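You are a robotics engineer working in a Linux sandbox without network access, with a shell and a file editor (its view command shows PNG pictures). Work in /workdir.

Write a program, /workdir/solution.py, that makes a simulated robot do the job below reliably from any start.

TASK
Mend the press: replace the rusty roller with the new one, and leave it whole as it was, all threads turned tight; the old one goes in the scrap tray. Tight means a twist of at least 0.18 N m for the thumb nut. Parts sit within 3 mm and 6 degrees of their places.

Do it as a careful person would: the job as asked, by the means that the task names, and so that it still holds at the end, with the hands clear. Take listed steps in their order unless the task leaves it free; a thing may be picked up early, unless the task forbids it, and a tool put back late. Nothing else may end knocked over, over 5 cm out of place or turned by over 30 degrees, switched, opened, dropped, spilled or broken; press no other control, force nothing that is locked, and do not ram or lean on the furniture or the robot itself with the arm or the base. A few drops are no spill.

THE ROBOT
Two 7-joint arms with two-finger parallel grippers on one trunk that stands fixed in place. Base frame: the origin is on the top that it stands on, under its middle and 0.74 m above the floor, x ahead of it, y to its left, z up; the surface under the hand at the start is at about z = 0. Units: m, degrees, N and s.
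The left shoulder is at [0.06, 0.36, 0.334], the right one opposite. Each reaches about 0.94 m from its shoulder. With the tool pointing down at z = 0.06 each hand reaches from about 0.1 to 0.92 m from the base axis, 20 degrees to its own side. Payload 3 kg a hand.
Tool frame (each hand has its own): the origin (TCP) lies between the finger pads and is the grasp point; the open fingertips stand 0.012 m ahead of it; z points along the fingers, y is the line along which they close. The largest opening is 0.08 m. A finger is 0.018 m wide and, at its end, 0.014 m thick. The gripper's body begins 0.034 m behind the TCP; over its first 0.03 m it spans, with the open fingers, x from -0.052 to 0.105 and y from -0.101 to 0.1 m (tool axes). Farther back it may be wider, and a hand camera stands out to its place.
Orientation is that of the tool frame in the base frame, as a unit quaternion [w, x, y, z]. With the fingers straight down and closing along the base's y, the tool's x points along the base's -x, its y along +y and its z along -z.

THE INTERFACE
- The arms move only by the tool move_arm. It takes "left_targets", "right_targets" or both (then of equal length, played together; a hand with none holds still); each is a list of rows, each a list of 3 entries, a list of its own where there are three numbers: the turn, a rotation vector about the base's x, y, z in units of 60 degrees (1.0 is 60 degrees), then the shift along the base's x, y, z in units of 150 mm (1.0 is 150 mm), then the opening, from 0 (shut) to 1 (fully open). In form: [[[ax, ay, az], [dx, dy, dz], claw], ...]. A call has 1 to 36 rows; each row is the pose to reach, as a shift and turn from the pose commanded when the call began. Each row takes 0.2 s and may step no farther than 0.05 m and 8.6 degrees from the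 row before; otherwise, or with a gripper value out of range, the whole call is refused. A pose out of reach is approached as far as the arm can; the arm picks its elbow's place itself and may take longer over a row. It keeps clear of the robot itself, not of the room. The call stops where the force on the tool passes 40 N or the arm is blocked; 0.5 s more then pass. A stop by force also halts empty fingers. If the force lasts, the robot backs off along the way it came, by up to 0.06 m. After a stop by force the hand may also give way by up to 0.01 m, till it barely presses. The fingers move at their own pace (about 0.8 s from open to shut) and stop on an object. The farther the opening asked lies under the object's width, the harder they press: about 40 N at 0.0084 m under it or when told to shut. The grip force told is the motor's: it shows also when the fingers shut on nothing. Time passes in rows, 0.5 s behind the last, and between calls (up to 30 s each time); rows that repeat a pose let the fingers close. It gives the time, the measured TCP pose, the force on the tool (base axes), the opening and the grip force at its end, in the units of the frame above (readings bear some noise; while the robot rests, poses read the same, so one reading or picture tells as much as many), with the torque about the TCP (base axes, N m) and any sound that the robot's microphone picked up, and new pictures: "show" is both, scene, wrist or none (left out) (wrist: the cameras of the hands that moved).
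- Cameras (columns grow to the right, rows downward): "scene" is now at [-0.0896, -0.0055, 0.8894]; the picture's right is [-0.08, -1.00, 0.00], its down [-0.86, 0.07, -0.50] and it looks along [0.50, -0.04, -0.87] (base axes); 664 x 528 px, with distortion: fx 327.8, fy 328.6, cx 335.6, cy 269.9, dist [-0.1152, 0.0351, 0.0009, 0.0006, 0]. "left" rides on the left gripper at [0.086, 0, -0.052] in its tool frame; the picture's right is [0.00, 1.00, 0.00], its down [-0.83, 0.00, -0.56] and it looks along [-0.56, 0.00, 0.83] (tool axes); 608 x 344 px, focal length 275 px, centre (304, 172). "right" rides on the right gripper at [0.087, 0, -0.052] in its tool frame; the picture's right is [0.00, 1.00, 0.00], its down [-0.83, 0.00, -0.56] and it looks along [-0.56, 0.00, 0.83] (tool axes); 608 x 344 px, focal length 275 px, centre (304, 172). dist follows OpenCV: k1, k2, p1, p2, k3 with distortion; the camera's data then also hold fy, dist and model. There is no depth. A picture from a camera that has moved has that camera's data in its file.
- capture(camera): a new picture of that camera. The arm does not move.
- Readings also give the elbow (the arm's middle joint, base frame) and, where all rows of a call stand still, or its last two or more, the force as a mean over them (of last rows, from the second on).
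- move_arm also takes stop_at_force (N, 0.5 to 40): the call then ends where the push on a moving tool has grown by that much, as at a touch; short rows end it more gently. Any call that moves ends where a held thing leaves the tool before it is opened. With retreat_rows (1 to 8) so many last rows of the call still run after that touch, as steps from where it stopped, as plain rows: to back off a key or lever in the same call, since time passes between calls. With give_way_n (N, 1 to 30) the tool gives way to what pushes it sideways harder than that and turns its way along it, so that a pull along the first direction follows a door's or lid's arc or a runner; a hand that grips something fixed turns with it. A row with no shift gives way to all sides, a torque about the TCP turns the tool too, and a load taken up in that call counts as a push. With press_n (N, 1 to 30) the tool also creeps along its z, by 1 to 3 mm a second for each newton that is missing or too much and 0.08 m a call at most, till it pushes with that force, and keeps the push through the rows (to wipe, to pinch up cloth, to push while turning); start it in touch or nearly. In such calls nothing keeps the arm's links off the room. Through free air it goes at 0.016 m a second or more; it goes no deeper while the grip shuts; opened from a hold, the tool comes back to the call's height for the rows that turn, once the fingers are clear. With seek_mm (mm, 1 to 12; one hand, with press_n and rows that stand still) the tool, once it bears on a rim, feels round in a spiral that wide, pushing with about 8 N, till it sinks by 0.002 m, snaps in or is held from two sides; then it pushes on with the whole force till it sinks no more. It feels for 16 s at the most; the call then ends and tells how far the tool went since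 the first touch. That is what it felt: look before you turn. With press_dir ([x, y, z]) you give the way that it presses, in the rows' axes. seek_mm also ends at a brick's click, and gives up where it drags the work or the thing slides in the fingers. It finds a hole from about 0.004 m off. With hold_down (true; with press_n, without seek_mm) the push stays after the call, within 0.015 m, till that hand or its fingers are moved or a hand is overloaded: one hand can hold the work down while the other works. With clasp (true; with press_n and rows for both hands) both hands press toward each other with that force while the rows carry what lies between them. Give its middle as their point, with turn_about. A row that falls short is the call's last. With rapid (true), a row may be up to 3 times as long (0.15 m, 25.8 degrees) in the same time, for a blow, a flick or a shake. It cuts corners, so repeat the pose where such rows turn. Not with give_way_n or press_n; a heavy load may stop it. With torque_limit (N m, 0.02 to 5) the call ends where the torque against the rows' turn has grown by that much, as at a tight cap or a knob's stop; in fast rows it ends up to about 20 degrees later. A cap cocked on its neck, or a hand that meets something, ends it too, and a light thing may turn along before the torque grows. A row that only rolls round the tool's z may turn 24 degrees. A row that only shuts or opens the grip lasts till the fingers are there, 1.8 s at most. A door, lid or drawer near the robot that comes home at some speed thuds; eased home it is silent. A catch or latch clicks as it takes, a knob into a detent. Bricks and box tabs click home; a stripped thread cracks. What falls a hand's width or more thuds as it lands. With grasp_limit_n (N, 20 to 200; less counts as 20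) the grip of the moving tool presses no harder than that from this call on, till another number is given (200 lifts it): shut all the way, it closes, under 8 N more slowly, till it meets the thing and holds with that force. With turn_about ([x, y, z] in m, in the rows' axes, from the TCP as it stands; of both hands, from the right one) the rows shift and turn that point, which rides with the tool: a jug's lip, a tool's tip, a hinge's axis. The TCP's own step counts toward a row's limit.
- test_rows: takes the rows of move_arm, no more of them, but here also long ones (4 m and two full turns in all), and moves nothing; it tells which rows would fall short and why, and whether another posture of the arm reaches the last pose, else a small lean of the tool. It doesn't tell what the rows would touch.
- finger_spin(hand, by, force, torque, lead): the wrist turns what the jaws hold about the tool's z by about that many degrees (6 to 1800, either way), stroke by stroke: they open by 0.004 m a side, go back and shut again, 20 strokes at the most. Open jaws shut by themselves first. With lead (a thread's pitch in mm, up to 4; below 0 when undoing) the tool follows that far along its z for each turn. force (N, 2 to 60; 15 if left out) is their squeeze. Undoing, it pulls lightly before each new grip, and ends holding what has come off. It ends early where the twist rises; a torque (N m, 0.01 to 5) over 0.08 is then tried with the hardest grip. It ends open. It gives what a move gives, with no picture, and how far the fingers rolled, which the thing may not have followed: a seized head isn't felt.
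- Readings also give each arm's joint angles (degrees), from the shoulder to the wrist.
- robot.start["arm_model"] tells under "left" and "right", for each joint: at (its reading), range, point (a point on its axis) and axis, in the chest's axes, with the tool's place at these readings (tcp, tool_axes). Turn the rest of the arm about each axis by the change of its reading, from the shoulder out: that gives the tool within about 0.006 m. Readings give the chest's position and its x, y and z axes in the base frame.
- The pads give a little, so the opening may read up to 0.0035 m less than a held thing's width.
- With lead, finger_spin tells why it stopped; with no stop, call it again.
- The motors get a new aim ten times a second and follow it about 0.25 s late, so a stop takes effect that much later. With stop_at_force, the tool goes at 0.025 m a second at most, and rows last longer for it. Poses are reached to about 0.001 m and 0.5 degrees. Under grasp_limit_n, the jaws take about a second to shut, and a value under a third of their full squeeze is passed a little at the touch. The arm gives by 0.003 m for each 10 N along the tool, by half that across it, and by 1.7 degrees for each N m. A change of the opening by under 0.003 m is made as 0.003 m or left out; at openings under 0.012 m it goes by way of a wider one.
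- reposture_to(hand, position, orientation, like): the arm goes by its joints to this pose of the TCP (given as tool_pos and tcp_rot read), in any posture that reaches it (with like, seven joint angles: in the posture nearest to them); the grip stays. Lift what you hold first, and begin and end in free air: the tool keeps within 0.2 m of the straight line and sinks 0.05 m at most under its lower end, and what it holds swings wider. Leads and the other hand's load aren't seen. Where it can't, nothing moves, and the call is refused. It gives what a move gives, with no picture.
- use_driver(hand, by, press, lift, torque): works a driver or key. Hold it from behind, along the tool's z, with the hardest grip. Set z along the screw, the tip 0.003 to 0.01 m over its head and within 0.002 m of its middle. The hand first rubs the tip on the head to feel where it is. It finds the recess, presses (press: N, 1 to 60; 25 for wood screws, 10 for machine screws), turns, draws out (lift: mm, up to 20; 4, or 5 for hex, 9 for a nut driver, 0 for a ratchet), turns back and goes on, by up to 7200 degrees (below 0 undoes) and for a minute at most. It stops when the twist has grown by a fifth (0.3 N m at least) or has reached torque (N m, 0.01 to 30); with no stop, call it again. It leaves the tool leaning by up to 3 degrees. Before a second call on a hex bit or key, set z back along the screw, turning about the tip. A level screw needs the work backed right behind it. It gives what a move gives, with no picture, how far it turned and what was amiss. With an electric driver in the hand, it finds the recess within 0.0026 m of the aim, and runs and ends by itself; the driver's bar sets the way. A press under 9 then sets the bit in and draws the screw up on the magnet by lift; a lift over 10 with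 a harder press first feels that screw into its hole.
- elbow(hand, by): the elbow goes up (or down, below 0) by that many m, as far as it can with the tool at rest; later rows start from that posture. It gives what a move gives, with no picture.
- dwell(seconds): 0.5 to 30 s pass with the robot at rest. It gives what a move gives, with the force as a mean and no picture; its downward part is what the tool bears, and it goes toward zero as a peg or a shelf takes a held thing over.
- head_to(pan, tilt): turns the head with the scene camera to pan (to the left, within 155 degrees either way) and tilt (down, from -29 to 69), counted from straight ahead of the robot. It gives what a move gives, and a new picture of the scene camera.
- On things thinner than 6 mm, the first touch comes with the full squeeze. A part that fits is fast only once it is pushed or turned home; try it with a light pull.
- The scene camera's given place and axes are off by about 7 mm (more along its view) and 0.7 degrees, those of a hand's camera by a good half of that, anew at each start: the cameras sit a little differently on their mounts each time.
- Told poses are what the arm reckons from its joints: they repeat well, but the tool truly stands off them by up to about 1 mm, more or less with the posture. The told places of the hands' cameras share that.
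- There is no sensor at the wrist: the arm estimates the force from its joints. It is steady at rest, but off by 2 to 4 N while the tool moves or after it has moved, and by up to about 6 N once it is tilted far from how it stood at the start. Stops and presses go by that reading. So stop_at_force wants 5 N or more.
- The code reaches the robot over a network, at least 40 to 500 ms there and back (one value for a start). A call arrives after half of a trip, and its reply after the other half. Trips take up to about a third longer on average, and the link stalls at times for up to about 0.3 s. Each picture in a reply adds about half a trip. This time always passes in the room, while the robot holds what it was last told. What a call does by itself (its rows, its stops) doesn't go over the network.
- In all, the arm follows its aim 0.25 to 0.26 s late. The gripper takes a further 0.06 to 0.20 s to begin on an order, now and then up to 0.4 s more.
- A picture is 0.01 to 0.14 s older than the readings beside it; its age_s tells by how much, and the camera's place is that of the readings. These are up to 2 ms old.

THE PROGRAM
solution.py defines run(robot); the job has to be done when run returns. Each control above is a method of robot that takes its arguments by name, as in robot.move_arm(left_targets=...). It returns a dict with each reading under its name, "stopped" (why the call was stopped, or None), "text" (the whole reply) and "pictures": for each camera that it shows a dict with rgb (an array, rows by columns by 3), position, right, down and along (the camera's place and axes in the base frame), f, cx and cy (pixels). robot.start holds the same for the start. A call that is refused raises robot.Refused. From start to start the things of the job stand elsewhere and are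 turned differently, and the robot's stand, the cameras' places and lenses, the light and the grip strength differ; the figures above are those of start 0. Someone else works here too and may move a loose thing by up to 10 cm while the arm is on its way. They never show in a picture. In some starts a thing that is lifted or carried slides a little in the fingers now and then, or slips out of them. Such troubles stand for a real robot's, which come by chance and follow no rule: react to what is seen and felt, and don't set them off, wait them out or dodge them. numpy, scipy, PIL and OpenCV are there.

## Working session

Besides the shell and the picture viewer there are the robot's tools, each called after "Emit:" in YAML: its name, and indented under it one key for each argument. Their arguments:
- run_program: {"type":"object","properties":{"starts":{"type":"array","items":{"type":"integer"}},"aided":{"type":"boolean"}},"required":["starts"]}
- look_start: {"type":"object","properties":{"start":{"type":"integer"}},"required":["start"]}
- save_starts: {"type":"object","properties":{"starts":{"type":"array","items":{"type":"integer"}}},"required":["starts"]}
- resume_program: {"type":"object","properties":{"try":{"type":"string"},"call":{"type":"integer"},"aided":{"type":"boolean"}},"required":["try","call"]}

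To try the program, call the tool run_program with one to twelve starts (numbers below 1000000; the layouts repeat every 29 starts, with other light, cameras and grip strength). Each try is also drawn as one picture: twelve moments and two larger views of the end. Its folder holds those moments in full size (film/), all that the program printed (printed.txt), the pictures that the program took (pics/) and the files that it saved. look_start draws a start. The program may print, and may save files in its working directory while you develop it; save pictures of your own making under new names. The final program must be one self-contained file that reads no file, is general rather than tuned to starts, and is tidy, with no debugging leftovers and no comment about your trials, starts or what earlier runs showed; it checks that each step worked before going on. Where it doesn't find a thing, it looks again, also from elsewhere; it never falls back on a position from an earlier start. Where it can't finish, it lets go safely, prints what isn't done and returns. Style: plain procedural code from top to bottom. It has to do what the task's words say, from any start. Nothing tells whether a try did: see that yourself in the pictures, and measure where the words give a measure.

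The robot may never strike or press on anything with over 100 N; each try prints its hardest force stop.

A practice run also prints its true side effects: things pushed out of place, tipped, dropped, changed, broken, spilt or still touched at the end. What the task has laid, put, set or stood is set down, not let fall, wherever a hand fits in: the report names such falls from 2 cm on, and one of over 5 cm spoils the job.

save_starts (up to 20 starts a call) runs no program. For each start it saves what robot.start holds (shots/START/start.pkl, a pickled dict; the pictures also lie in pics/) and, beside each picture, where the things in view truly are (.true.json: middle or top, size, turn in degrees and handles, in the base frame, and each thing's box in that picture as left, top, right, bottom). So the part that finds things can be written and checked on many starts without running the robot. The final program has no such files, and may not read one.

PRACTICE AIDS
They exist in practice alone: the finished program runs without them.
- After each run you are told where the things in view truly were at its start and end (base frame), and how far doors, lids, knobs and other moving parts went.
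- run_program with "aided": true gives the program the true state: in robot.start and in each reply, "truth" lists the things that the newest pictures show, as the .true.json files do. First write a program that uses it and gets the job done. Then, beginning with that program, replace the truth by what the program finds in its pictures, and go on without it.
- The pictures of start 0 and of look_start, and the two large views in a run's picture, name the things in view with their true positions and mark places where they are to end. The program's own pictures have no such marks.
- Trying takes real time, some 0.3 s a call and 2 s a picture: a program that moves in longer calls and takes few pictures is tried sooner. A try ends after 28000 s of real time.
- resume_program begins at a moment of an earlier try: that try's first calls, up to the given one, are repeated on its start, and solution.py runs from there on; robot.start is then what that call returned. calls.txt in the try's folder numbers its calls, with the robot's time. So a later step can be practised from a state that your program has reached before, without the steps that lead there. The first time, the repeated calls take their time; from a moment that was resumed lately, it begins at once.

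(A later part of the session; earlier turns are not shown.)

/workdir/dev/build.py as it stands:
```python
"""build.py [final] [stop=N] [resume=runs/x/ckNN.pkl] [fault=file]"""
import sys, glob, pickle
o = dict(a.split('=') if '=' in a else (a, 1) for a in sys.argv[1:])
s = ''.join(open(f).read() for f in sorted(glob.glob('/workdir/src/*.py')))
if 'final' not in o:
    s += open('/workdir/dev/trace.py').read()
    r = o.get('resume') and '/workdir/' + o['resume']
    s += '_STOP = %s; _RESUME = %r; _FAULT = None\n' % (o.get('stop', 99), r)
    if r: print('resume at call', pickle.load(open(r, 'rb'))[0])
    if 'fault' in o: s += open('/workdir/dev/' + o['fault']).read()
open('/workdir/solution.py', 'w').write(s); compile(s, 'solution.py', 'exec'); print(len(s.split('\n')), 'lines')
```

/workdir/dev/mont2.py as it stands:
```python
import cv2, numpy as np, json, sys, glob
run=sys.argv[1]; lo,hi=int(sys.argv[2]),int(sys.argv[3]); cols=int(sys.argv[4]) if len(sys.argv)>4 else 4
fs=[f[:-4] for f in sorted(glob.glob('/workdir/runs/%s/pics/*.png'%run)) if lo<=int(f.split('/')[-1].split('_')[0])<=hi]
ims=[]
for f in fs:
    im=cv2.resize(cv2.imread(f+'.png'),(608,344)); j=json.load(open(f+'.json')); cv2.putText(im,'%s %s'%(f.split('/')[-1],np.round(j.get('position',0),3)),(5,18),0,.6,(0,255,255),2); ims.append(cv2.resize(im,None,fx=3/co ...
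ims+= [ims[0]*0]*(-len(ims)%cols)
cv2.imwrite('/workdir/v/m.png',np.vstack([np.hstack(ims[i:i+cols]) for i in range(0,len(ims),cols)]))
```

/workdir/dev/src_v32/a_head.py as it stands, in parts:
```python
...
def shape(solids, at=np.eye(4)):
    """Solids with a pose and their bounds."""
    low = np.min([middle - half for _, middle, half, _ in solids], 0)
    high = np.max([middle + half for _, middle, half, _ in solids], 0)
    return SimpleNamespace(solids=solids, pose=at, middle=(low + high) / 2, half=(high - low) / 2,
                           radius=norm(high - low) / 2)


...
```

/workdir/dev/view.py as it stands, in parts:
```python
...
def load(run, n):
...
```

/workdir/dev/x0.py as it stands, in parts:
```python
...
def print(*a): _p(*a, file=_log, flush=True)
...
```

```bash
cd /workdir && ls runs/042_start136/pics/*.png | sed 's/.*\///' | tr '\n' ' '; python3 dev/mont2.py 042_start136 310 580 6
```

```text
000_left.png 000_right.png 000_scene.png 006_scene.png 015_left.png 020_left.png 025_left.png 030_left.png 034_scene.png 039_right.png 044_right.png 049_right.png 054_right.png 060_right.png 063_right.png 070_right.png 077_right.png 083_right.png 090_right.png 096_right.png 113_right.png 120_right.png 125_right.png 130_right.png 136_right.png 142_right.png 158_right.png 162_right.png 168_right.png 174_right.png 179_right.png 184_right.png 190_right.png 196_right.png 201_right.png 206_right.png 212_right.png 219_right.png 224_right.png 229_right.png 236_right.png 241_right.png 246_right.png 250_right.png 253_right.png 260_right.png 267_left.png 271_left.png 277_left.png 281_left.png 284_left.png 288_left.png 295_right.png 299_right.png 304_right.png 311_right.png 316_right.png 321_right.png 326_right.png 331_right.png 335_right.png 340_right.png 361_left.png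 365_left.png 369_left.png 373_left.png 378_left.png 385_left.png 389_left.png 393_left.png 397_left.png 402_left.png 409_left.png 413_left.png 417_left.png 421_left.png 426_left.png 432_left.png 441_left.png 446_left.png 451_left.png 457_left.png 461_left.png 465_left.png 470_left.png 476_left.png 483_left.png 487_left.png 491_left.png 496_left.png 501_left.png 504_left.png 508_left.png 513_left.png 515_left.png 519_left.png 526_right.png 530_right.png 535_right.png 539_right.png 542_right.png 547_right.png 551_right.png 555_right.png 560_right.png 564_right.png 567_right.png 571_right.png 575_right.png 579_right.png 584_right.png 589_right.png 592_right.png 596_right.png 601_right.png 607_right.png 612_right.png 616_right.png 620_right.png 626_right.png 630_right.png 635_right.png 639_right.png 642_right.png 648_right.png 653_right.png 659_right.png 663_right.png 666_right.png 670_right.png 674_right.png 679_right.png 683_right.png 686_right.png 690_right.png 696_right.png 
```

View /workdir/v/m.png

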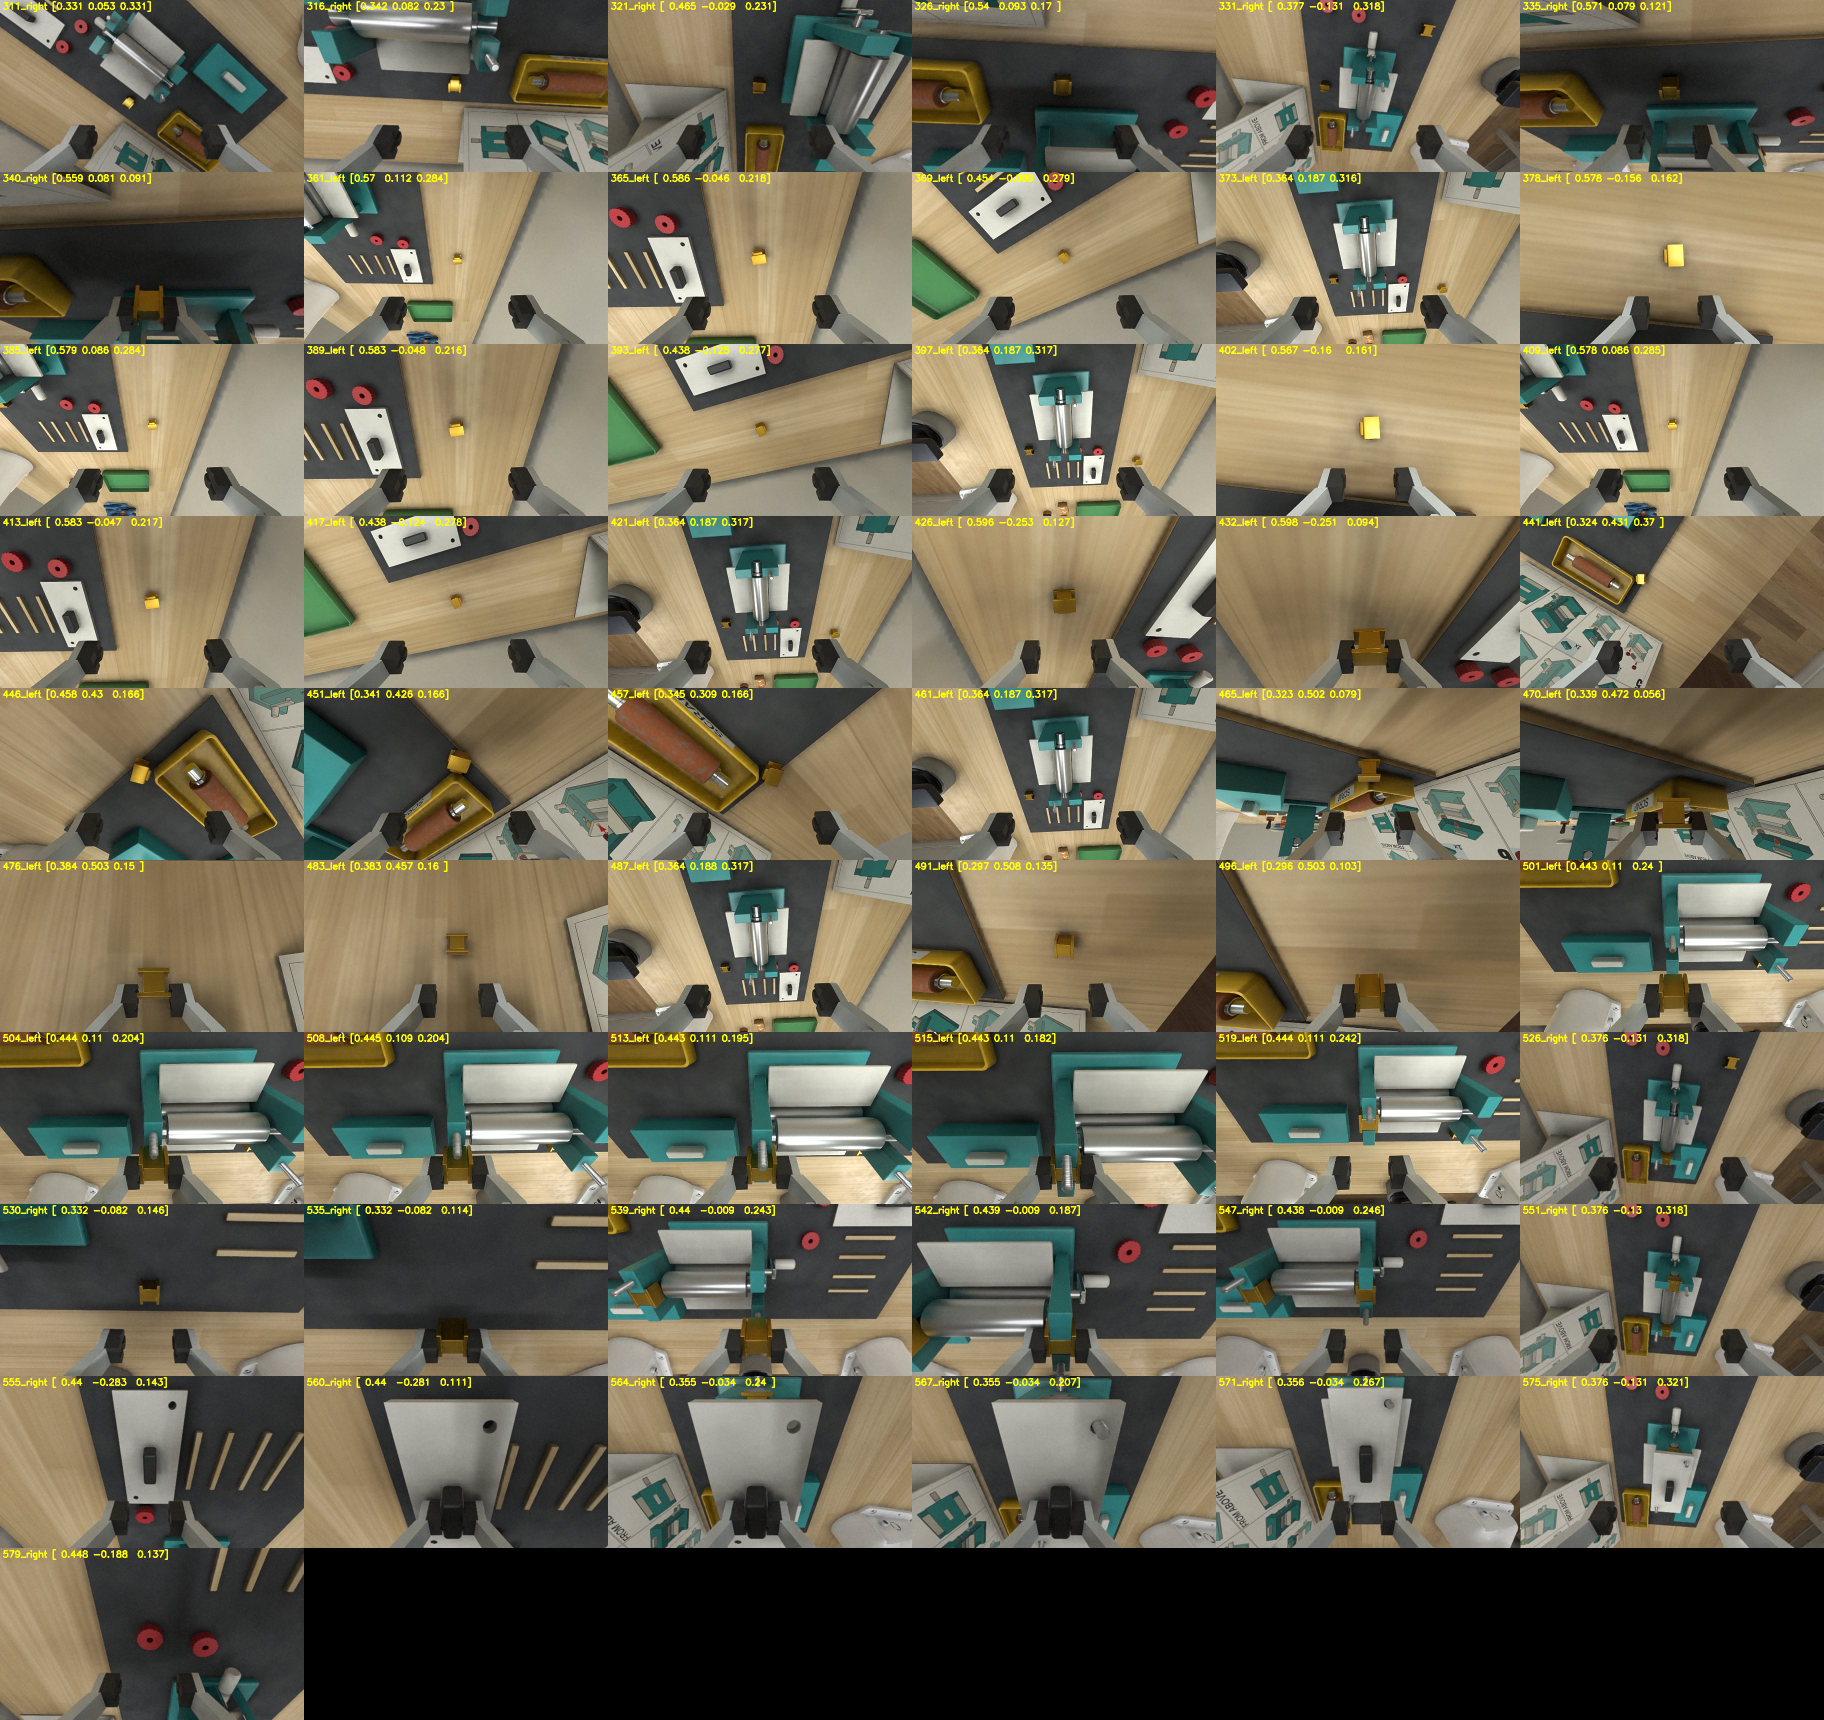

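```bash
cd /workdir && grep -n finger_spin runs/042_start147/calls.txt | tail -9; cat > solution.py <<'E'
def brief(r):
    print('t', r['time'], 'stopped', r['stopped'], 'gap', r['right_finger_gap'], 'torque', r['right_wrist_torque'], 'j7', r['right_joint angles'][6], 'z', r['right_tool_pos'][2])
def run(robot):
    print(robot.start['text'][:700])
    brief(robot.start)
    r = robot.move_arm(right_targets=[[[0,0,0],[0,0,0],0]]*4); brief(r)
    for k in range(10):
        r = robot.move_arm(right_targets=[[[0,0,-0.4/60],[0,0,0],0]]*3); brief(r)
        if abs(r['right_wrist_torque'][2]) > 0.26: break
    print('back')
    for k in range(14):
        r = robot.move_arm(right_targets=[[[0,0,1/60],[0,0,0],0]]*3); brief(r)
E
```

```text
116:116 559.8 s finger_spin
340:340 1017.9 s finger_spin
345:345 1069.9 s finger_spin
350:350 1122.6 s finger_spin
355:355 1147.8 s finger_spin
384:384 1239.6 s finger_spin
389:389 1291.5 s finger_spin
394:394 1344.0 s finger_spin
399:399 1367.2 s finger_spin
```

Emit:
resume_program:
  try: "042_start147"
  call: 399

```text
start 147: the program ran to its end; ended at 1393 s after 21 calls; force stops 0; side effects: press nut1 is still touched; picture: runs/043_start147/film.png
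truly, at the start (base frame, m): new roller middle [0.305, -0.29, 0.025], turned -90.0 degrees; top cover middle [0.355, -0.05, 0.156], turned -90.0 degrees; press scrap top [0.44, 0.18, 0.013], turned -90.0 degrees; leaflet middle [0.618, 0.22, 0.133], turned -90.0 degrees; press crank middle [0.355, -0.062, 0.062], turned to -0.0 degrees (shut 0.0, open 360.0); die press frame middle [0.355, -0.05, 0.081], turned -90.0 degrees; scrap tray middle [0.44, 0.18, 0.023], turned -90.0 degrees; woodblock middle [0.325, -0.55, 0.012], turned -85.0 degrees; tray middle [0.48, -0.6, 0.013], turned -90.0 degrees
truly, at the end (base frame, m): new roller middle [0.355, -0.051, 0.102], turned -90.0 degrees; bearing block middle [0.355, -0.11, 0.12], turned -90.0 degrees; top plate middle [0.355, -0.05, 0.144], turned -90.0 degrees; top cover middle [0.335, 0.141, 0.034], turned -90.0 degrees; thumb nut middle [0.375, 0.01, 0.147], turned -159.0 degrees; thumb nut middle [0.335, -0.11, 0.147], turned 42.0 degrees; rusty roller middle [0.44, 0.181, 0.029], turned -90.0 degrees; press scrap top [0.44, 0.18, 0.013], turned -90.0 degrees; press crank middle [0.355, -0.062, 0.062], turned to 0.0 degrees (shut 0.0, open 360.0); die press frame middle [0.355, -0.05, 0.081], turned -90.0 degrees; project board middle [0.355, -0.05, 0.008], turned -90.0 degrees; scrap tray middle [0.44, 0.18, 0.023], turned -90.0 degrees; leaflet middle [0.618, 0.22, 0.133], turned -90.0 degrees
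truly, parts that move: press crank turns from 0 (shut) to 360 (open) degrees: -0 at the start, -0 to -0 on the way, 0 at the end
time: 1367.2
left_tool_pos: [0.3304, 0.62, 0.3995]
left_tcp_rot: [0.002, -0.003, 1.0, -0.003]
left_wrist_force: [1.2, -1.3, 0.5]
left_mean force: [1.36, -1.27, 0.33]
left_wrist_torque: [0.09, 0.26, 0.04]
left_finger_gap: 0.08
left_finger_force: 0.1
left_joint angles: [0.9, -42.3, -35.9, 139.5, -23.5, 77.9, -21.7]
left_elbow: [-0.1031, 0.4109, 0.6133]
right_tool_pos: [0.3356, -0.1105, 0.1558]
right_tcp_rot: [-0.001, 0.927, -0.376, -0.001]
right_wrist_force: [1.1, -1.6, 0.8]
right_mean force: [1.02, -1.52, 0.79]
right_wrist_torque: [0.11, 0.21, 0.0]
right_finger_gap: 0.0408
right_finger_force: 0.0
right_joint angles: [36.6, -10.0, 6.0, 161.2, 2.5, 28.6, -95.4]
right_elbow: [0.0759, -0.338, 0.6
t 1367.2 stopped the twist at the wrist rose to the torque asked for gap 0.0408 torque [0.11, 0.21, 0.0] j7 -95.4 z 0.1558
t 1368.8 stopped None gap 0.0258 torque [0.12, 0.23, 0.06] j7 -95.4 z 0.1558
t 1370.0 stopped None gap 0.0258 torque [-0.02, 0.29, 0.22] j7 -95.2 z 0.1558
t 1371.2 stopped None gap 0.0258 torque [0.16, 0.21, 0.12] j7 -95.0 z 0.1557
t 1372.4 stopped None gap 0.0258 torque [-0.05, 0.26, 0.26] j7 -94.8 z 0.1557
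t 1373.6 stopped None gap 0.0258 torque [-0.01, 0.22, 0.18] j7 -94.1 z 0.1557
t 1374.8 stopped None gap 0.0258 torque [0.18, 0.16, 0.11] j7 -93.9 z 0.1558
t 1376.0 stopped None gap 0.0258 torque [0.14, 0.15, 0.27] j7 -93.6 z 0.1557
back
t 1377.2 stopped None gap 0.0258 torque [0.12, 0.15, -0.09] j7 -93.8 z 0.1558
t 1378.4 stopped None gap 0.0258 torque [0.12, 0.18, -0.17] j7 -94.5 z 0.1558
t 1379.6 stopped None gap 0.0258 torque [0.41, 0.06, -0.13] j7 -95.5 z 0.1558
t 1380.8 stopped None gap 0.0258 torque [0.04, 0.1, -0.3] j7 -96.7 z 0.1557
t 1382.0 stopped None gap 0.0258 torque [0.01, 0.03, -0.17] j7 -97.5 z 0.1557
t 1383.2 stopped None gap 0.0258 torque [-0.13, 0.03, -0.31] j7 -98.5 z 0.1557
t 1384.4 stopped None gap 0.0258 torque [-0.07, 0.18, -0.25] j7 -99.4 z 0.1557
t 1385.6 stopped None gap 0.0258 torque [-0.1, 0.13, -0.35] j7 -100.3 z 0.1557
t 1386.8 stopped None gap 0.0258 torque [-0.26, 0.08, -0.28] j7 -101.5 z 0.1557
t 1388.0 stopped None gap 0.0258 torque [-0.25, 0.08, -0.29] j7 -102.3 z 0.1557
t 1389.2 stopped None gap 0.0258 torque [-0.06, 0.0, -0.26] j7 -103.2 z 0.1557
t 1390.4 stopped None gap 0.0258 torque [-0.09, 0.03, -0.37] j7 -104.0 z 0.1557
t 1391.6 stopped None gap 0.0258 torque [0.06, 0.15, -0.25] j7 -105.4 z 0.1557
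t 1392.9 stopped None gap 0.0258 torque [-0.11, 0.22, -0.17] j7 -106.3 z 0.1557
```

```bash
cd /workdir && python3 dev/build.py final && cmp solution.py dev/final_v32.py
```

```text
1572 lines
```

Emit:
run_program:
  starts: [148,149,150,151,152,153,154,155,156,157,158,159]

```text
start 148: the program ran to its end; ended at 1418 s after 458 calls; force stops 0; side effects: none; picture: runs/044_start148/film.png
truly, at the start (base frame, m): new roller middle [0.305, -0.19, 0.025], turned -90.0 degrees; top cover middle [0.355, 0.05, 0.156], turned -90.0 degrees; press scrap top [0.44, 0.28, 0.013], turned -90.0 degrees; leaflet middle [0.618, 0.32, 0.133], turned -90.0 degrees; scrap tray middle [0.44, 0.28, 0.023], turned -90.0 degrees; press crank middle [0.355, 0.038, 0.062], turned to -0.0 degrees (shut 0.0, open 360.0); die press frame middle [0.355, 0.05, 0.081], turned -90.0 degrees
truly, at the end (base frame, m): new roller middle [0.355, 0.049, 0.102], turned -90.0 degrees; bearing block middle [0.355, -0.011, 0.12], turned -90.0 degrees; top plate middle [0.356, 0.05, 0.144], turned -90.0 degrees; top cover middle [0.355, 0.05, 0.156], turned -90.0 degrees; thumb nut middle [0.375, 0.11, 0.147], turned -171.0 degrees; rusty roller middle [0.441, 0.281, 0.029], turned -90.0 degrees; press scrap top [0.44, 0.28, 0.013], turned -90.0 degrees; paint middle [0.32, -0.555, 0.025], turned -90.0 degrees; dabber middle [0.245, -0.505, 0.034], turned 90.0 degrees; woodblock middle [0.325, -0.45, 0.012], turned -85.0 degrees; tray middle [0.48, -0.5, 0.013], turned -90.0 degrees
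truly, parts that move: press crank turns from 0 (shut) to 360 (open) degrees: -0 at the start, -0 to -0 on the way, 0 at the end
The press is mended.

start 149: the program ran to its end; ended at 1453 s after 456 calls; force stops 0; side effects: none; picture: runs/044_start149/film.png
truly, at the start (base frame, m): new roller middle [0.255, -0.24, 0.025], turned -90.0 degrees; top cover middle [0.305, 0.0, 0.156], turned -90.0 degrees; press scrap top [0.39, 0.23, 0.013], turned -90.0 degrees; leaflet middle [0.568, 0.27, 0.133], turned -90.0 degrees; scrap tray middle [0.39, 0.23, 0.023], turned -90.0 degrees; press crank middle [0.305, -0.012, 0.062], turned to -0.0 degrees (shut 0.0, open 360.0); die press frame middle [0.305, 0.0, 0.081], turned -90.0 degrees
truly, at the end (base frame, m): new roller middle [0.305, 0.0, 0.102], turned -90.0 degrees; bearing block middle [0.305, 0.06, 0.12], turned -90.0 degrees; top plate middle [0.305, 0.0, 0.144], turned -90.0 degrees; top cover middle [0.305, 0.0, 0.156], turned -90.0 degrees; rusty roller middle [0.39, 0.231, 0.029], turned -90.0 degrees; press scrap top [0.39, 0.231, 0.013], turned -90.0 degrees; paint middle [0.27, -0.605, 0.025], turned -90.0 degrees; woodblock middle [0.275, -0.5, 0.012], turned -85.0 degrees; tray middle [0.43, -0.55, 0.013], turned -90.0 degrees
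truly, parts that move: press crank turns from 0 (shut) to 360 (open) degrees: -0 at the start, -0 to -0 on the way, -0 at the end
Trying again: the right bearing block slipped out of the fingers.
The press is mended.

start 150: the program ran to its end; ended at 1454 s after 452 calls; force stops 0; side effects: none; picture: runs/044_start150/film.png
truly, at the start (base frame, m): new roller middle [0.305, -0.24, 0.025], turned -90.0 degrees; top cover middle [0.355, 0.0, 0.156], turned -90.0 degrees; press scrap top [0.44, 0.23, 0.013], turned -90.0 degrees; leaflet middle [0.618, 0.27, 0.133], turned -90.0 degrees; scrap tray middle [0.44, 0.23, 0.023], turned -90.0 degrees; press crank middle [0.355, -0.012, 0.062], turned to -0.0 degrees (shut 0.0, open 360.0); die press frame middle [0.355, 0.0, 0.081], turned -90.0 degrees; project board middle [0.355, 0.0, 0.008], turned -90.0 degrees
truly, at the end (base frame, m): new roller middle [0.354, -0.001, 0.102], turned -90.0 degrees; bearing block middle [0.355, -0.061, 0.12], turned -89.0 degrees; top cover middle [0.354, 0.0, 0.156], turned -90.0 degrees; rusty roller middle [0.44, 0.23, 0.029], turned -90.0 degrees; press scrap top [0.44, 0.23, 0.013], turned -90.0 degrees; paint middle [0.32, -0.605, 0.025], turned -90.0 degrees; dabber middle [0.245, -0.555, 0.034], turned 90.0 degrees; woodblock middle [0.325, -0.5, 0.012], turned -85.0 degrees; tray middle [0.48, -0.55, 0.013], turned -90.0 degrees
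truly, parts that move: press crank turns from 0 (shut) to 360 (open) degrees: -0 at the start, -0 to -0 on the way, 0 at the end
The press is mended.

start 151: the program ran to its end; ended at 1438 s after 476 calls; force stops 0; side effects: none; picture: runs/044_start151/film.png
truly, at the start (base frame, m): new roller middle [0.255, -0.29, 0.025], turned -90.0 degrees; top cover middle [0.305, -0.05, 0.156], turned -90.0 degrees; press scrap top [0.39, 0.18, 0.013], turned -90.0 degrees; leaflet middle [0.568, 0.22, 0.133], turned -90.0 degrees; scrap tray middle [0.39, 0.18, 0.023], turned -90.0 degrees; press crank middle [0.305, -0.062, 0.062], turned to -0.0 degrees (shut 0.0, open 360.0)
truly, at the end (base frame, m): new roller middle [0.305, -0.05, 0.102], turned -91.0 degrees; top plate middle [0.305, -0.05, 0.144], turned -90.0 degrees; top cover middle [0.304, -0.05, 0.156], turned -90.0 degrees; thumb nut middle [0.325, 0.01, 0.147], turned -151.0 degrees; rusty roller middle [0.39, 0.181, 0.029], turned -90.0 degrees; press scrap top [0.39, 0.181, 0.013], turned -90.0 degrees; paint middle [0.27, -0.655, 0.025], turned -90.0 degrees; woodblock middle [0.275, -0.55, 0.012], turned -85.0 degrees; tray middle [0.43, -0.6, 0.013], turned -90.0 degrees; door lever middle [0.722, 0.761, 0.281], turned to -0.0 degrees (shut 0.0, open 40.0)
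truly, parts that move: press crank turns from 0 (shut) to 360 (open) degrees: -0 at the start, -0 to -0 on the way, -0 at the end; door lever turns from 0 (shut) to 40 (open) degrees: -0 at the start, -0 to -0 on the way, -0 at the end
The press is mended.

start 152: the program ran to its end; ended at 1430 s after 465 calls; force stops 0; side effects: none; picture: runs/044_start152/film.png
truly, at the start (base frame, m): new roller middle [0.305, -0.29, 0.025], turned -90.0 degrees; top cover middle [0.355, -0.05, 0.156], turned -90.0 degrees; press scrap top [0.44, 0.18, 0.013], turned -90.0 degrees; leaflet middle [0.618, 0.22, 0.133], turned -90.0 degrees; tray middle [0.48, -0.6, 0.013], turned -90.0 degrees; woodblock middle [0.325, -0.55, 0.012], turned -85.0 degrees; scrap tray middle [0.44, 0.18, 0.023], turned -90.0 degrees
truly, at the end (base frame, m): new roller middle [0.355, -0.051, 0.102], turned -90.0 degrees; top plate middle [0.355, -0.05, 0.144], turned -90.0 degrees; top cover middle [0.355, -0.05, 0.156], turned -91.0 degrees; rusty roller middle [0.44, 0.182, 0.029], turned -90.0 degrees; press scrap top [0.44, 0.18, 0.013], turned -90.0 degrees; paint middle [0.32, -0.655, 0.025], turned -90.0 degrees; dabber middle [0.245, -0.605, 0.034], turned 90.0 degrees; woodblock middle [0.325, -0.55, 0.012], turned -85.0 degrees; tray middle [0.48, -0.6, 0.013], turned -90.0 degrees
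truly, parts that move: press crank turns from 0 (shut) to 360 (open) degrees: -0 at the start, -0 to -0 on the way, 0 at the end
The press is mended.

start 153: the program ran to its end; ended at 1584 s after 463 calls; force stops 0; side effects: none; picture: runs/044_start153/film.png
truly, at the start (base frame, m): new roller middle [0.305, -0.19, 0.025], turned -90.0 degrees; top cover middle [0.355, 0.05, 0.156], turned -90.0 degrees; press scrap top [0.44, 0.28, 0.013], turned -90.0 degrees; leaflet middle [0.618, 0.32, 0.133], turned -90.0 degrees; scrap tray middle [0.44, 0.28, 0.023], turned -90.0 degrees; press crank middle [0.355, 0.038, 0.062], turned to -0.0 degrees (shut 0.0, open 360.0); die press frame middle [0.355, 0.05, 0.081], turned -90.0 degrees; project board middle [0.355, 0.05, 0.008], turned -90.0 degrees
truly, at the end (base frame, m): new roller middle [0.355, 0.049, 0.102], turned -90.0 degrees; bearing block middle [0.355, 0.109, 0.12], turned -90.0 degrees; bearing block middle [0.355, -0.01, 0.12], turned -90.0 degrees; top plate middle [0.355, 0.05, 0.144], turned -90.0 degrees; top cover middle [0.355, 0.05, 0.156], turned -90.0 degrees; thumb nut middle [0.375, 0.11, 0.147], turned -179.0 degrees; rusty roller middle [0.441, 0.281, 0.029], turned -90.0 degrees; press scrap top [0.44, 0.28, 0.013], turned -90.0 degrees; paint middle [0.32, -0.555, 0.025], turned -90.0 degrees; dabber middle [0.245, -0.505, 0.034], turned 90.0 degrees; woodblock middle [0.325, -0.45, 0.012], turned -85.0 degrees; tray middle [0.48, -0.5, 0.013], turned -90.0 degrees
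truly, parts that move: press crank turns from 0 (shut) to 360 (open) degrees: -0 at the start, -0 to -0 on the way, -0 at the end
The press is mended.

start 154: the program ran to its end; ended at 1440 s after 444 calls; force stops 0; side effects: none; picture: runs/044_start154/film.png
truly, at the start (base frame, m): new roller middle [0.255, -0.24, 0.025], turned -90.0 degrees; top cover middle [0.305, 0.0, 0.156], turned -90.0 degrees; press scrap top [0.39, 0.23, 0.013], turned -90.0 degrees; leaflet middle [0.568, 0.27, 0.133], turned -90.0 degrees; scrap tray middle [0.39, 0.23, 0.023], turned -90.0 degrees
truly, at the end (base frame, m): new roller middle [0.304, -0.002, 0.102], turned -91.0 degrees; top plate middle [0.304, -0.001, 0.144], turned -90.0 degrees; top cover middle [0.303, -0.001, 0.156], turned -90.0 degrees; rusty roller middle [0.389, 0.231, 0.029], turned -90.0 degrees; press scrap top [0.39, 0.23, 0.013], turned -90.0 degrees; paint middle [0.27, -0.605, 0.025], turned -90.0 degrees; woodblock middle [0.275, -0.5, 0.012], turned -85.0 degrees; tray middle [0.43, -0.55, 0.013], turned -90.0 degrees
truly, parts that move: press crank turns from 0 (shut) to 360 (open) degrees: -0 at the start, -0 to -0 on the way, 0 at the end
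The press is mended.

start 155: the program ran to its end; ended at 1539 s after 495 calls; force stops 0; side effects: none; picture: runs/044_start155/film.png
truly, at the start (base frame, m): new roller middle [0.305, -0.24, 0.025], turned -90.0 degrees; top cover middle [0.355, 0.0, 0.156], turned -90.0 degrees; press scrap top [0.44, 0.23, 0.013], turned -90.0 degrees; leaflet middle [0.618, 0.27, 0.133], turned -90.0 degrees; scrap tray middle [0.44, 0.23, 0.023], turned -90.0 degrees; press crank middle [0.355, -0.012, 0.062], turned to -0.0 degrees (shut 0.0, open 360.0); die press frame middle [0.355, 0.0, 0.081], turned -90.0 degrees; woodblock middle [0.325, -0.5, 0.012], turned -85.0 degrees; project board middle [0.355, 0.0, 0.008], turned -90.0 degrees
truly, at the end (base frame, m): new roller middle [0.355, -0.001, 0.102], turned -90.0 degrees; top plate middle [0.355, 0.0, 0.144], turned -90.0 degrees; top cover middle [0.355, 0.0, 0.156], turned -90.0 degrees; rusty roller middle [0.44, 0.23, 0.029], turned -90.0 degrees; press scrap top [0.44, 0.23, 0.013], turned -90.0 degrees; paint middle [0.32, -0.605, 0.025], turned -90.0 degrees; dabber middle [0.245, -0.555, 0.034], turned 90.0 degrees; woodblock middle [0.325, -0.5, 0.012], turned -85.0 degrees; tray middle [0.48, -0.55, 0.013], turned -90.0 degrees
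truly, parts that move: press crank turns from 0 (shut) to 360 (open) degrees: -0 at the start, -0 to -0 on the way, 0 at the end
Trying again: the fingers did not get the right bearing block.
The press is mended.

start 156: the program ran to its end; ended at 1510 s after 448 calls; force stops 0; side effects: none; picture: runs/044_start156/film.png
truly, at the start (base frame, m): new roller middle [0.255, -0.29, 0.025], turned -90.0 degrees; top cover middle [0.305, -0.05, 0.156], turned -90.0 degrees; press scrap top [0.39, 0.18, 0.013], turned -90.0 degrees; leaflet middle [0.568, 0.22, 0.133], turned -90.0 degrees; scrap tray middle [0.39, 0.18, 0.023], turned -90.0 degrees
truly, at the end (base frame, m): new roller middle [0.306, -0.049, 0.102], turned -91.0 degrees; top plate middle [0.306, -0.049, 0.144], turned -90.0 degrees; top cover middle [0.306, -0.049, 0.156], turned -90.0 degrees; thumb nut middle [0.285, -0.109, 0.147], turned 128.0 degrees; rusty roller middle [0.391, 0.181, 0.029], turned -90.0 degrees; press scrap top [0.39, 0.181, 0.013], turned -90.0 degrees; paint middle [0.27, -0.655, 0.025], turned -90.0 degrees; woodblock middle [0.275, -0.55, 0.012], turned -85.0 degrees; tray middle [0.43, -0.6, 0.013], turned -90.0 degrees; door lever middle [0.722, 0.762, 0.281], turned to -0.0 degrees (shut 0.0, open 40.0)
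truly, parts that move: door lever turns from 0 (shut) to 40 (open) degrees: -0 at the start, -0 to -0 on the way, -0 at the end; press crank turns from 0 (shut) to 360 (open) degrees: -0 at the start, -0 to -0 on the way, -0 at the end
The press is mended.

start 157: the program ran to its end; ended at 1659 s after 469 calls; force stops 0; side effects: none; picture: runs/044_start157/film.png
truly, at the start (base frame, m): new roller middle [0.305, -0.29, 0.025], turned -90.0 degrees; top cover middle [0.355, -0.05, 0.156], turned -90.0 degrees; press scrap top [0.44, 0.18, 0.013], turned -90.0 degrees; leaflet middle [0.618, 0.22, 0.133], turned -90.0 degrees; press crank middle [0.355, -0.062, 0.062], turned to -0.0 degrees (shut 0.0, open 360.0); die press frame middle [0.355, -0.05, 0.081], turned -90.0 degrees; scrap tray middle [0.44, 0.18, 0.023], turned -90.0 degrees; project board middle [0.355, -0.05, 0.008], turned -90.0 degrees
truly, at the end (base frame, m): new roller middle [0.355, -0.051, 0.102], turned -90.0 degrees; bearing block middle [0.355, -0.11, 0.12], turned -90.0 degrees; top plate middle [0.354, -0.051, 0.144], turned -90.0 degrees; top cover middle [0.354, -0.051, 0.156], turned -89.0 degrees; rusty roller middle [0.44, 0.181, 0.029], turned -90.0 degrees; press scrap top [0.44, 0.18, 0.013], turned -90.0 degrees; paint middle [0.32, -0.655, 0.025], turned -90.0 degrees; dabber middle [0.245, -0.605, 0.034], turned 90.0 degrees; woodblock middle [0.325, -0.55, 0.012], turned -85.0 degrees; tray middle [0.48, -0.6, 0.013], turned -90.0 degrees
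truly, parts that move: press crank turns from 0 (shut) to 360 (open) degrees: -0 at the start, -0 to -0 on the way, -0 at the end
Trying again: the new roller slipped out of the fingers.
The press is mended.

start 158: the program ran to its end; ended at 1762 s after 560 calls; force stops 0; side effects: none; picture: runs/044_start158/film.png
truly, at the start (base frame, m): new roller middle [0.305, -0.19, 0.025], turned -90.0 degrees; top cover middle [0.355, 0.05, 0.156], turned -90.0 degrees; press scrap top [0.44, 0.28, 0.013], turned -90.0 degrees; leaflet middle [0.618, 0.32, 0.133], turned -90.0 degrees; scrap tray middle [0.44, 0.28, 0.023], turned -90.0 degrees
truly, at the end (base frame, m): new roller middle [0.355, 0.049, 0.102], turned -90.0 degrees; bearing block middle [0.355, 0.109, 0.12], turned -90.0 degrees; bearing block middle [0.355, -0.011, 0.12], turned -90.0 degrees; top plate middle [0.356, 0.049, 0.144], turned -90.0 degrees; top cover middle [0.356, 0.049, 0.156], turned -89.0 degrees; thumb nut middle [0.335, -0.01, 0.147], turned -140.0 degrees; rusty roller middle [0.441, 0.281, 0.029], turned -90.0 degrees; press scrap top [0.44, 0.28, 0.013], turned -90.0 degrees; paint middle [0.32, -0.555, 0.025], turned -90.0 degrees; dabber middle [0.245, -0.505, 0.034], turned 90.0 degrees; woodblock middle [0.325, -0.45, 0.012], turned -85.0 degrees; tray middle [0.48, -0.5, 0.013], turned -90.0 degrees
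truly, parts that move: press crank turns from 0 (shut) to 360 (open) degrees: -0 at the start, -0 to -0 on the way, 0 at the end
Trying again: the right bearing block slipped out of the fingers.
Trying again: the right bearing block has to be set down and taken afresh.
Trying again: the right bearing block has to be set down and taken afresh.
The press is mended.

start 159: the program ran to its end; ended at 1603 s after 463 calls; force stops 0; side effects: none; picture: runs/044_start159/film.png
truly, at the start (base frame, m): new roller middle [0.255, -0.24, 0.025], turned -90.0 degrees; top cover middle [0.305, 0.0, 0.156], turned -90.0 degrees; press scrap top [0.39, 0.23, 0.013], turned -90.0 degrees; leaflet middle [0.568, 0.27, 0.133], turned -90.0 degrees; scrap tray middle [0.39, 0.23, 0.023], turned -90.0 degrees
truly, at the end (base frame, m): new roller middle [0.304, -0.001, 0.102], turned -91.0 degrees; bearing block middle [0.304, 0.059, 0.12], turned -91.0 degrees; top plate middle [0.305, -0.001, 0.144], turned -91.0 degrees; top cover middle [0.305, -0.001, 0.156], turned -90.0 degrees; thumb nut middle [0.325, 0.059, 0.147], turned 116.0 degrees; rusty roller middle [0.39, 0.23, 0.029], turned -90.0 degrees; press scrap top [0.39, 0.23, 0.013], turned -90.0 degrees; paint middle [0.27, -0.605, 0.025], turned -90.0 degrees; woodblock middle [0.275, -0.5, 0.012], turned -85.0 degrees; tray middle [0.43, -0.55, 0.013], turned -90.0 degrees
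truly, parts that move: press crank turns from 0 (shut) to 360 (open) degrees: -0 at the start, -0 to -0 on the way, -0 at the end
The press is mended.
```

```bash
cd /workdir && ls runs/044_start148/film | tail -4; cat > dev/ends.py <<'E'
import cv2, numpy as np, glob, sys, json
ims=[]
for r in sorted(glob.glob('/workdir/runs/%s_*'%sys.argv[1])):
    fs=sorted((f for f in glob.glob(r+'/pics/*.png') if 'scene' not in f), key=lambda f:int(f.split('/')[-1].split('_')[0]))
    hi=[f for f in fs if json.load(open(f[:-4]+'.json'))['position'][2]>.3]
    a=cv2.imread(hi[-1]); b=cv2.imread(sorted(glob.glob(r+'/film/*'))[int(sys.argv[2])])
    h,w=b.shape[:2]; b=b[int(.28*h):int(.62*h), int(.25*w):int(.8*w)]
    a=a[:,150:458]; b=cv2.resize(b,(int(b.shape[1]*344/b.shape[0]),344))
    b=b[:,:600]; b=np.pad(b,((0,0),(0,600-b.shape[1]),(0,0)))
    im=np.hstack([a,b]); cv2.putText(im,r[-3:],(5,22),0,.8,(0,255,255),2); ims.append(im)
cv2.imwrite('/workdir/v/m.png',np.vstack([np.hstack(ims[i:i+2]) for i in range(0,len(ims),2)]))
E
ls runs/044_start148/film | cat -n
```

```text
08_658s.png
09_910s.png
10_1154s.png
11_1418s.png
     1	00_0s.png
     2	01_26s.png
     3	02_55s.png
     4	03_96s.png
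     5	04_120s.png
     6	05_152s.png
     7	06_341s.png
     8	07_531s.png
     9	08_658s.png
    10	09_910s.png
    11	10_1154s.png
    12	11_1418s.png
```

```bash
cd /workdir && python3 dev/ends.py 044 -1
```

```text
(no output)
```

View /workdir/v/m.png

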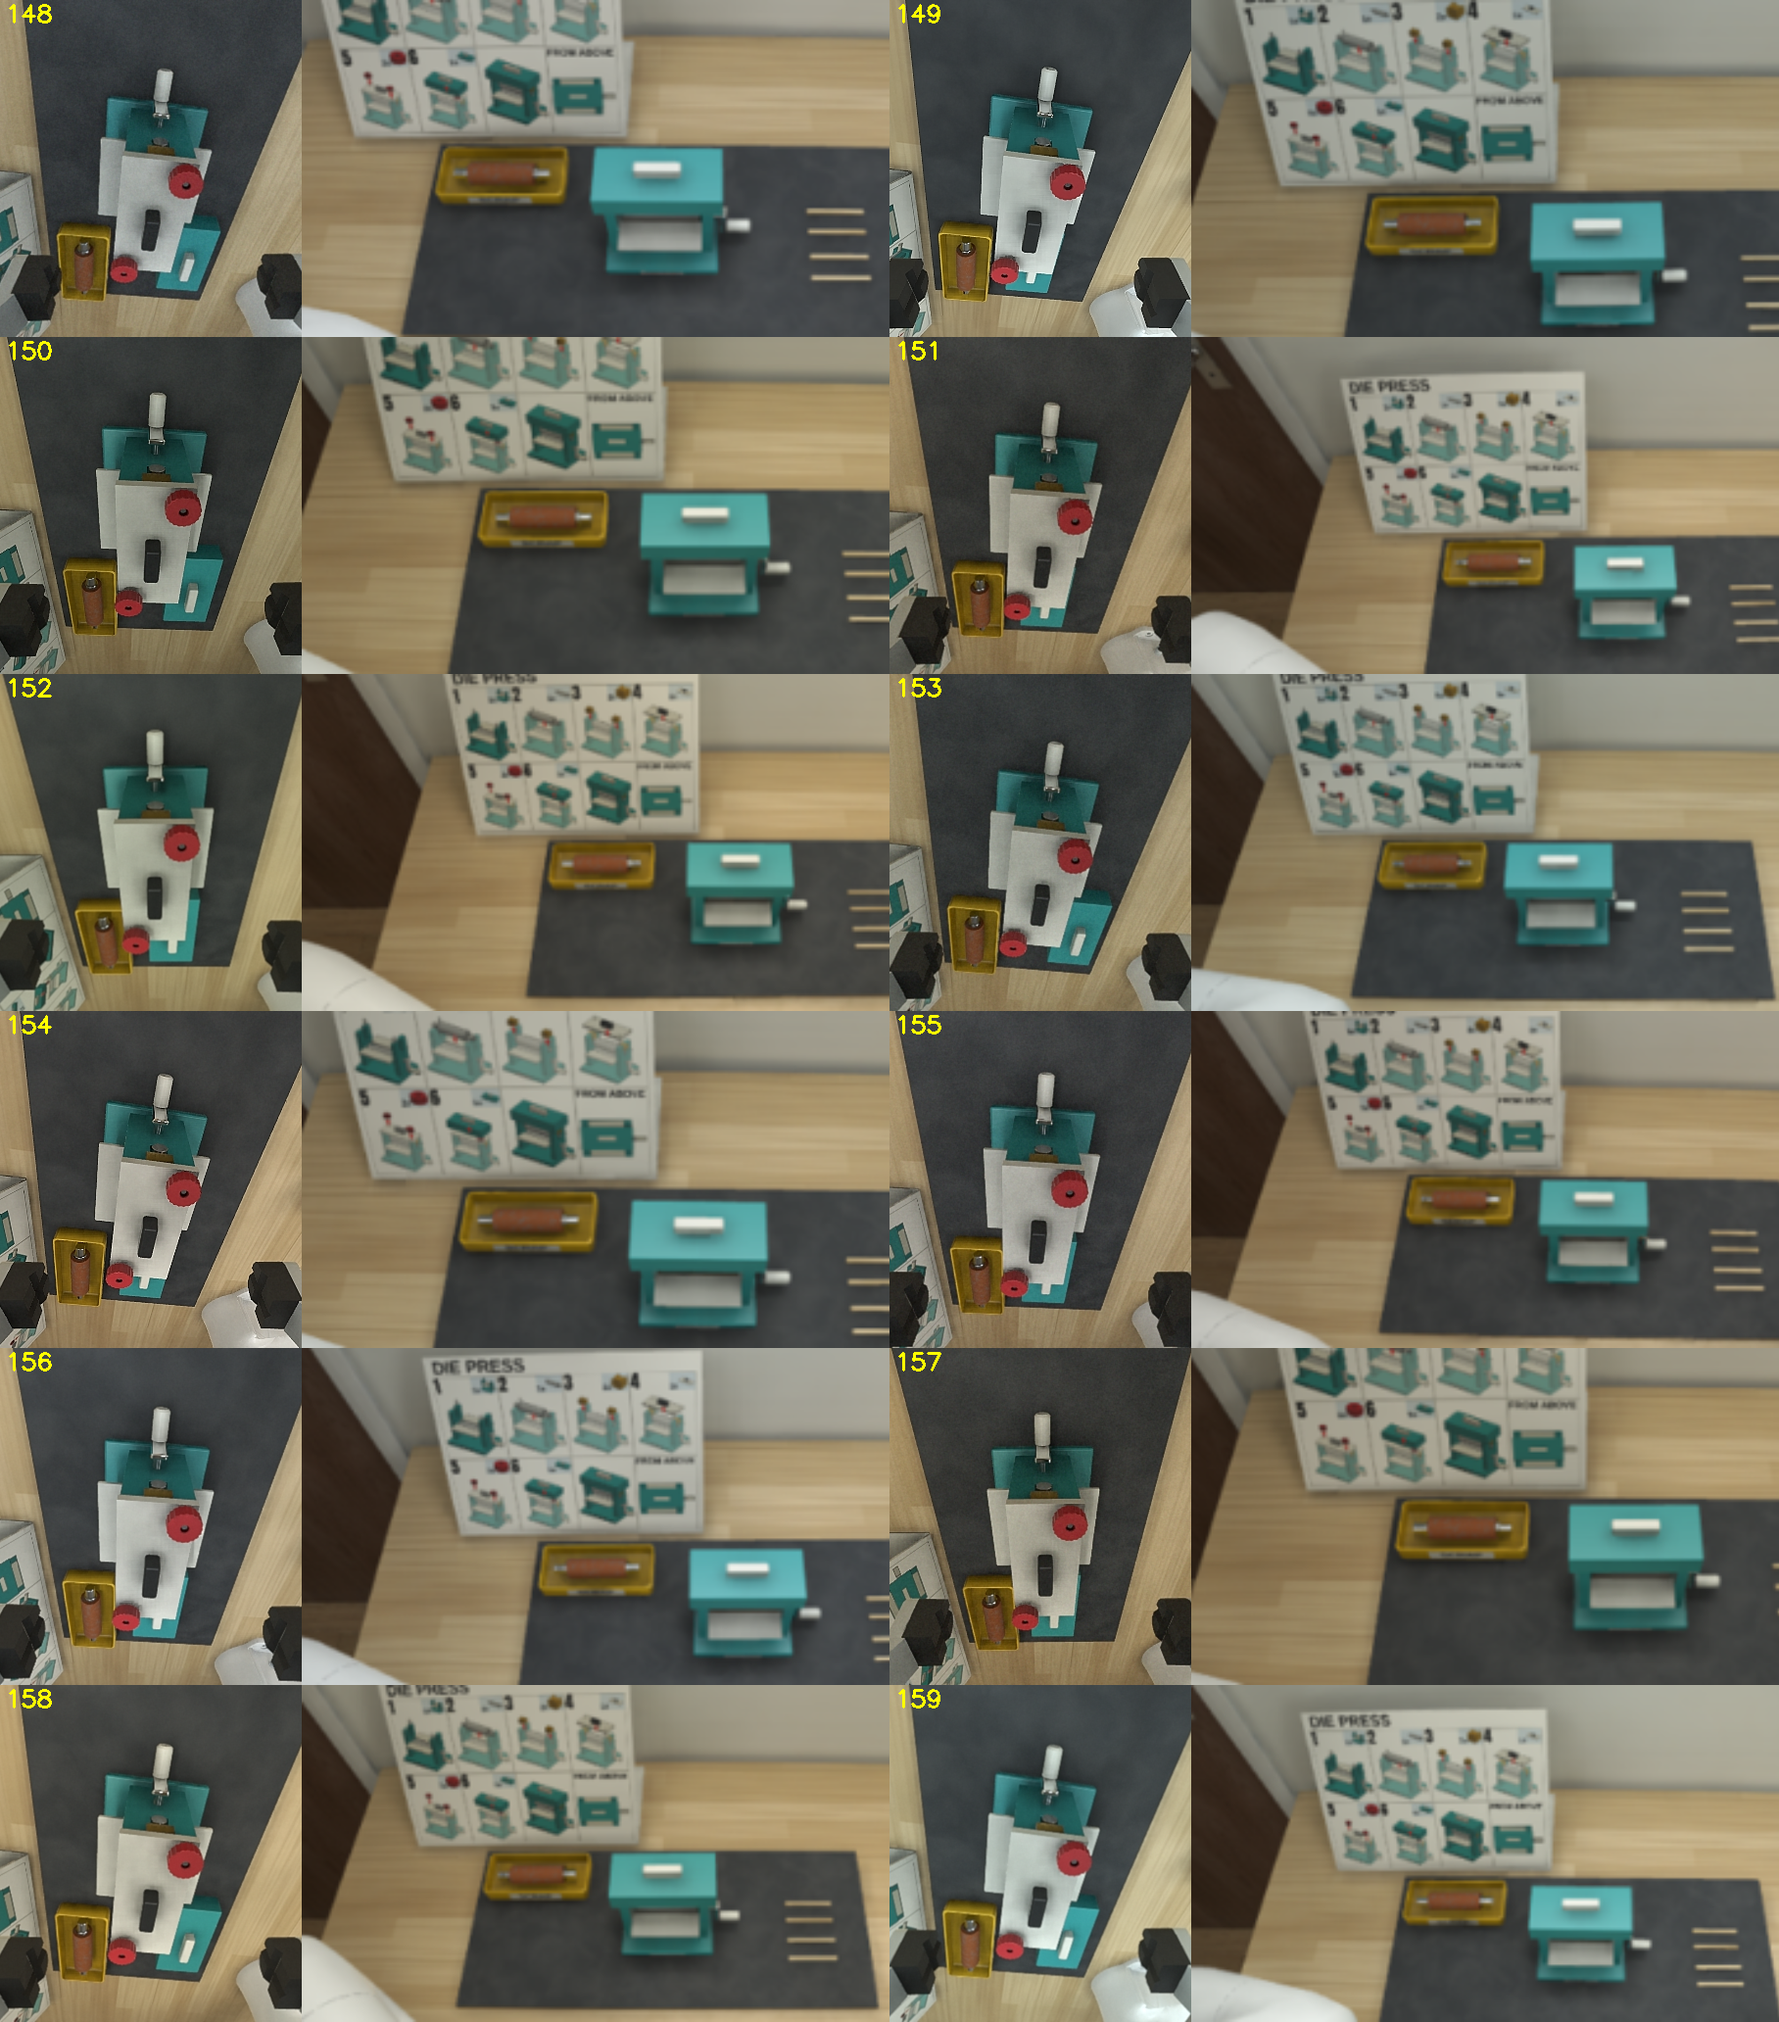

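```bash
cd /workdir && python3 dev/ends.py 041 -1 && python3 -c "
import cv2; cv2.imwrite('v/a.png', cv2.resize(cv2.imread('v/m.png'),None,fx=.52,fy=.52,interpolation=cv2.INTER_AREA))" && python3 dev/ends.py 042 -1 && python3 -c "
import cv2, numpy as np; cv2.imwrite('v/m.png', np.hstack([cv2.imread('v/a.png'), cv2.resize(cv2.imread('v/m.png'),None,fx=.52,fy=.52,interpolation=cv2.INTER_AREA)]))"; cmp solution.py dev/final_v32.py
```

```text
(no output)
```

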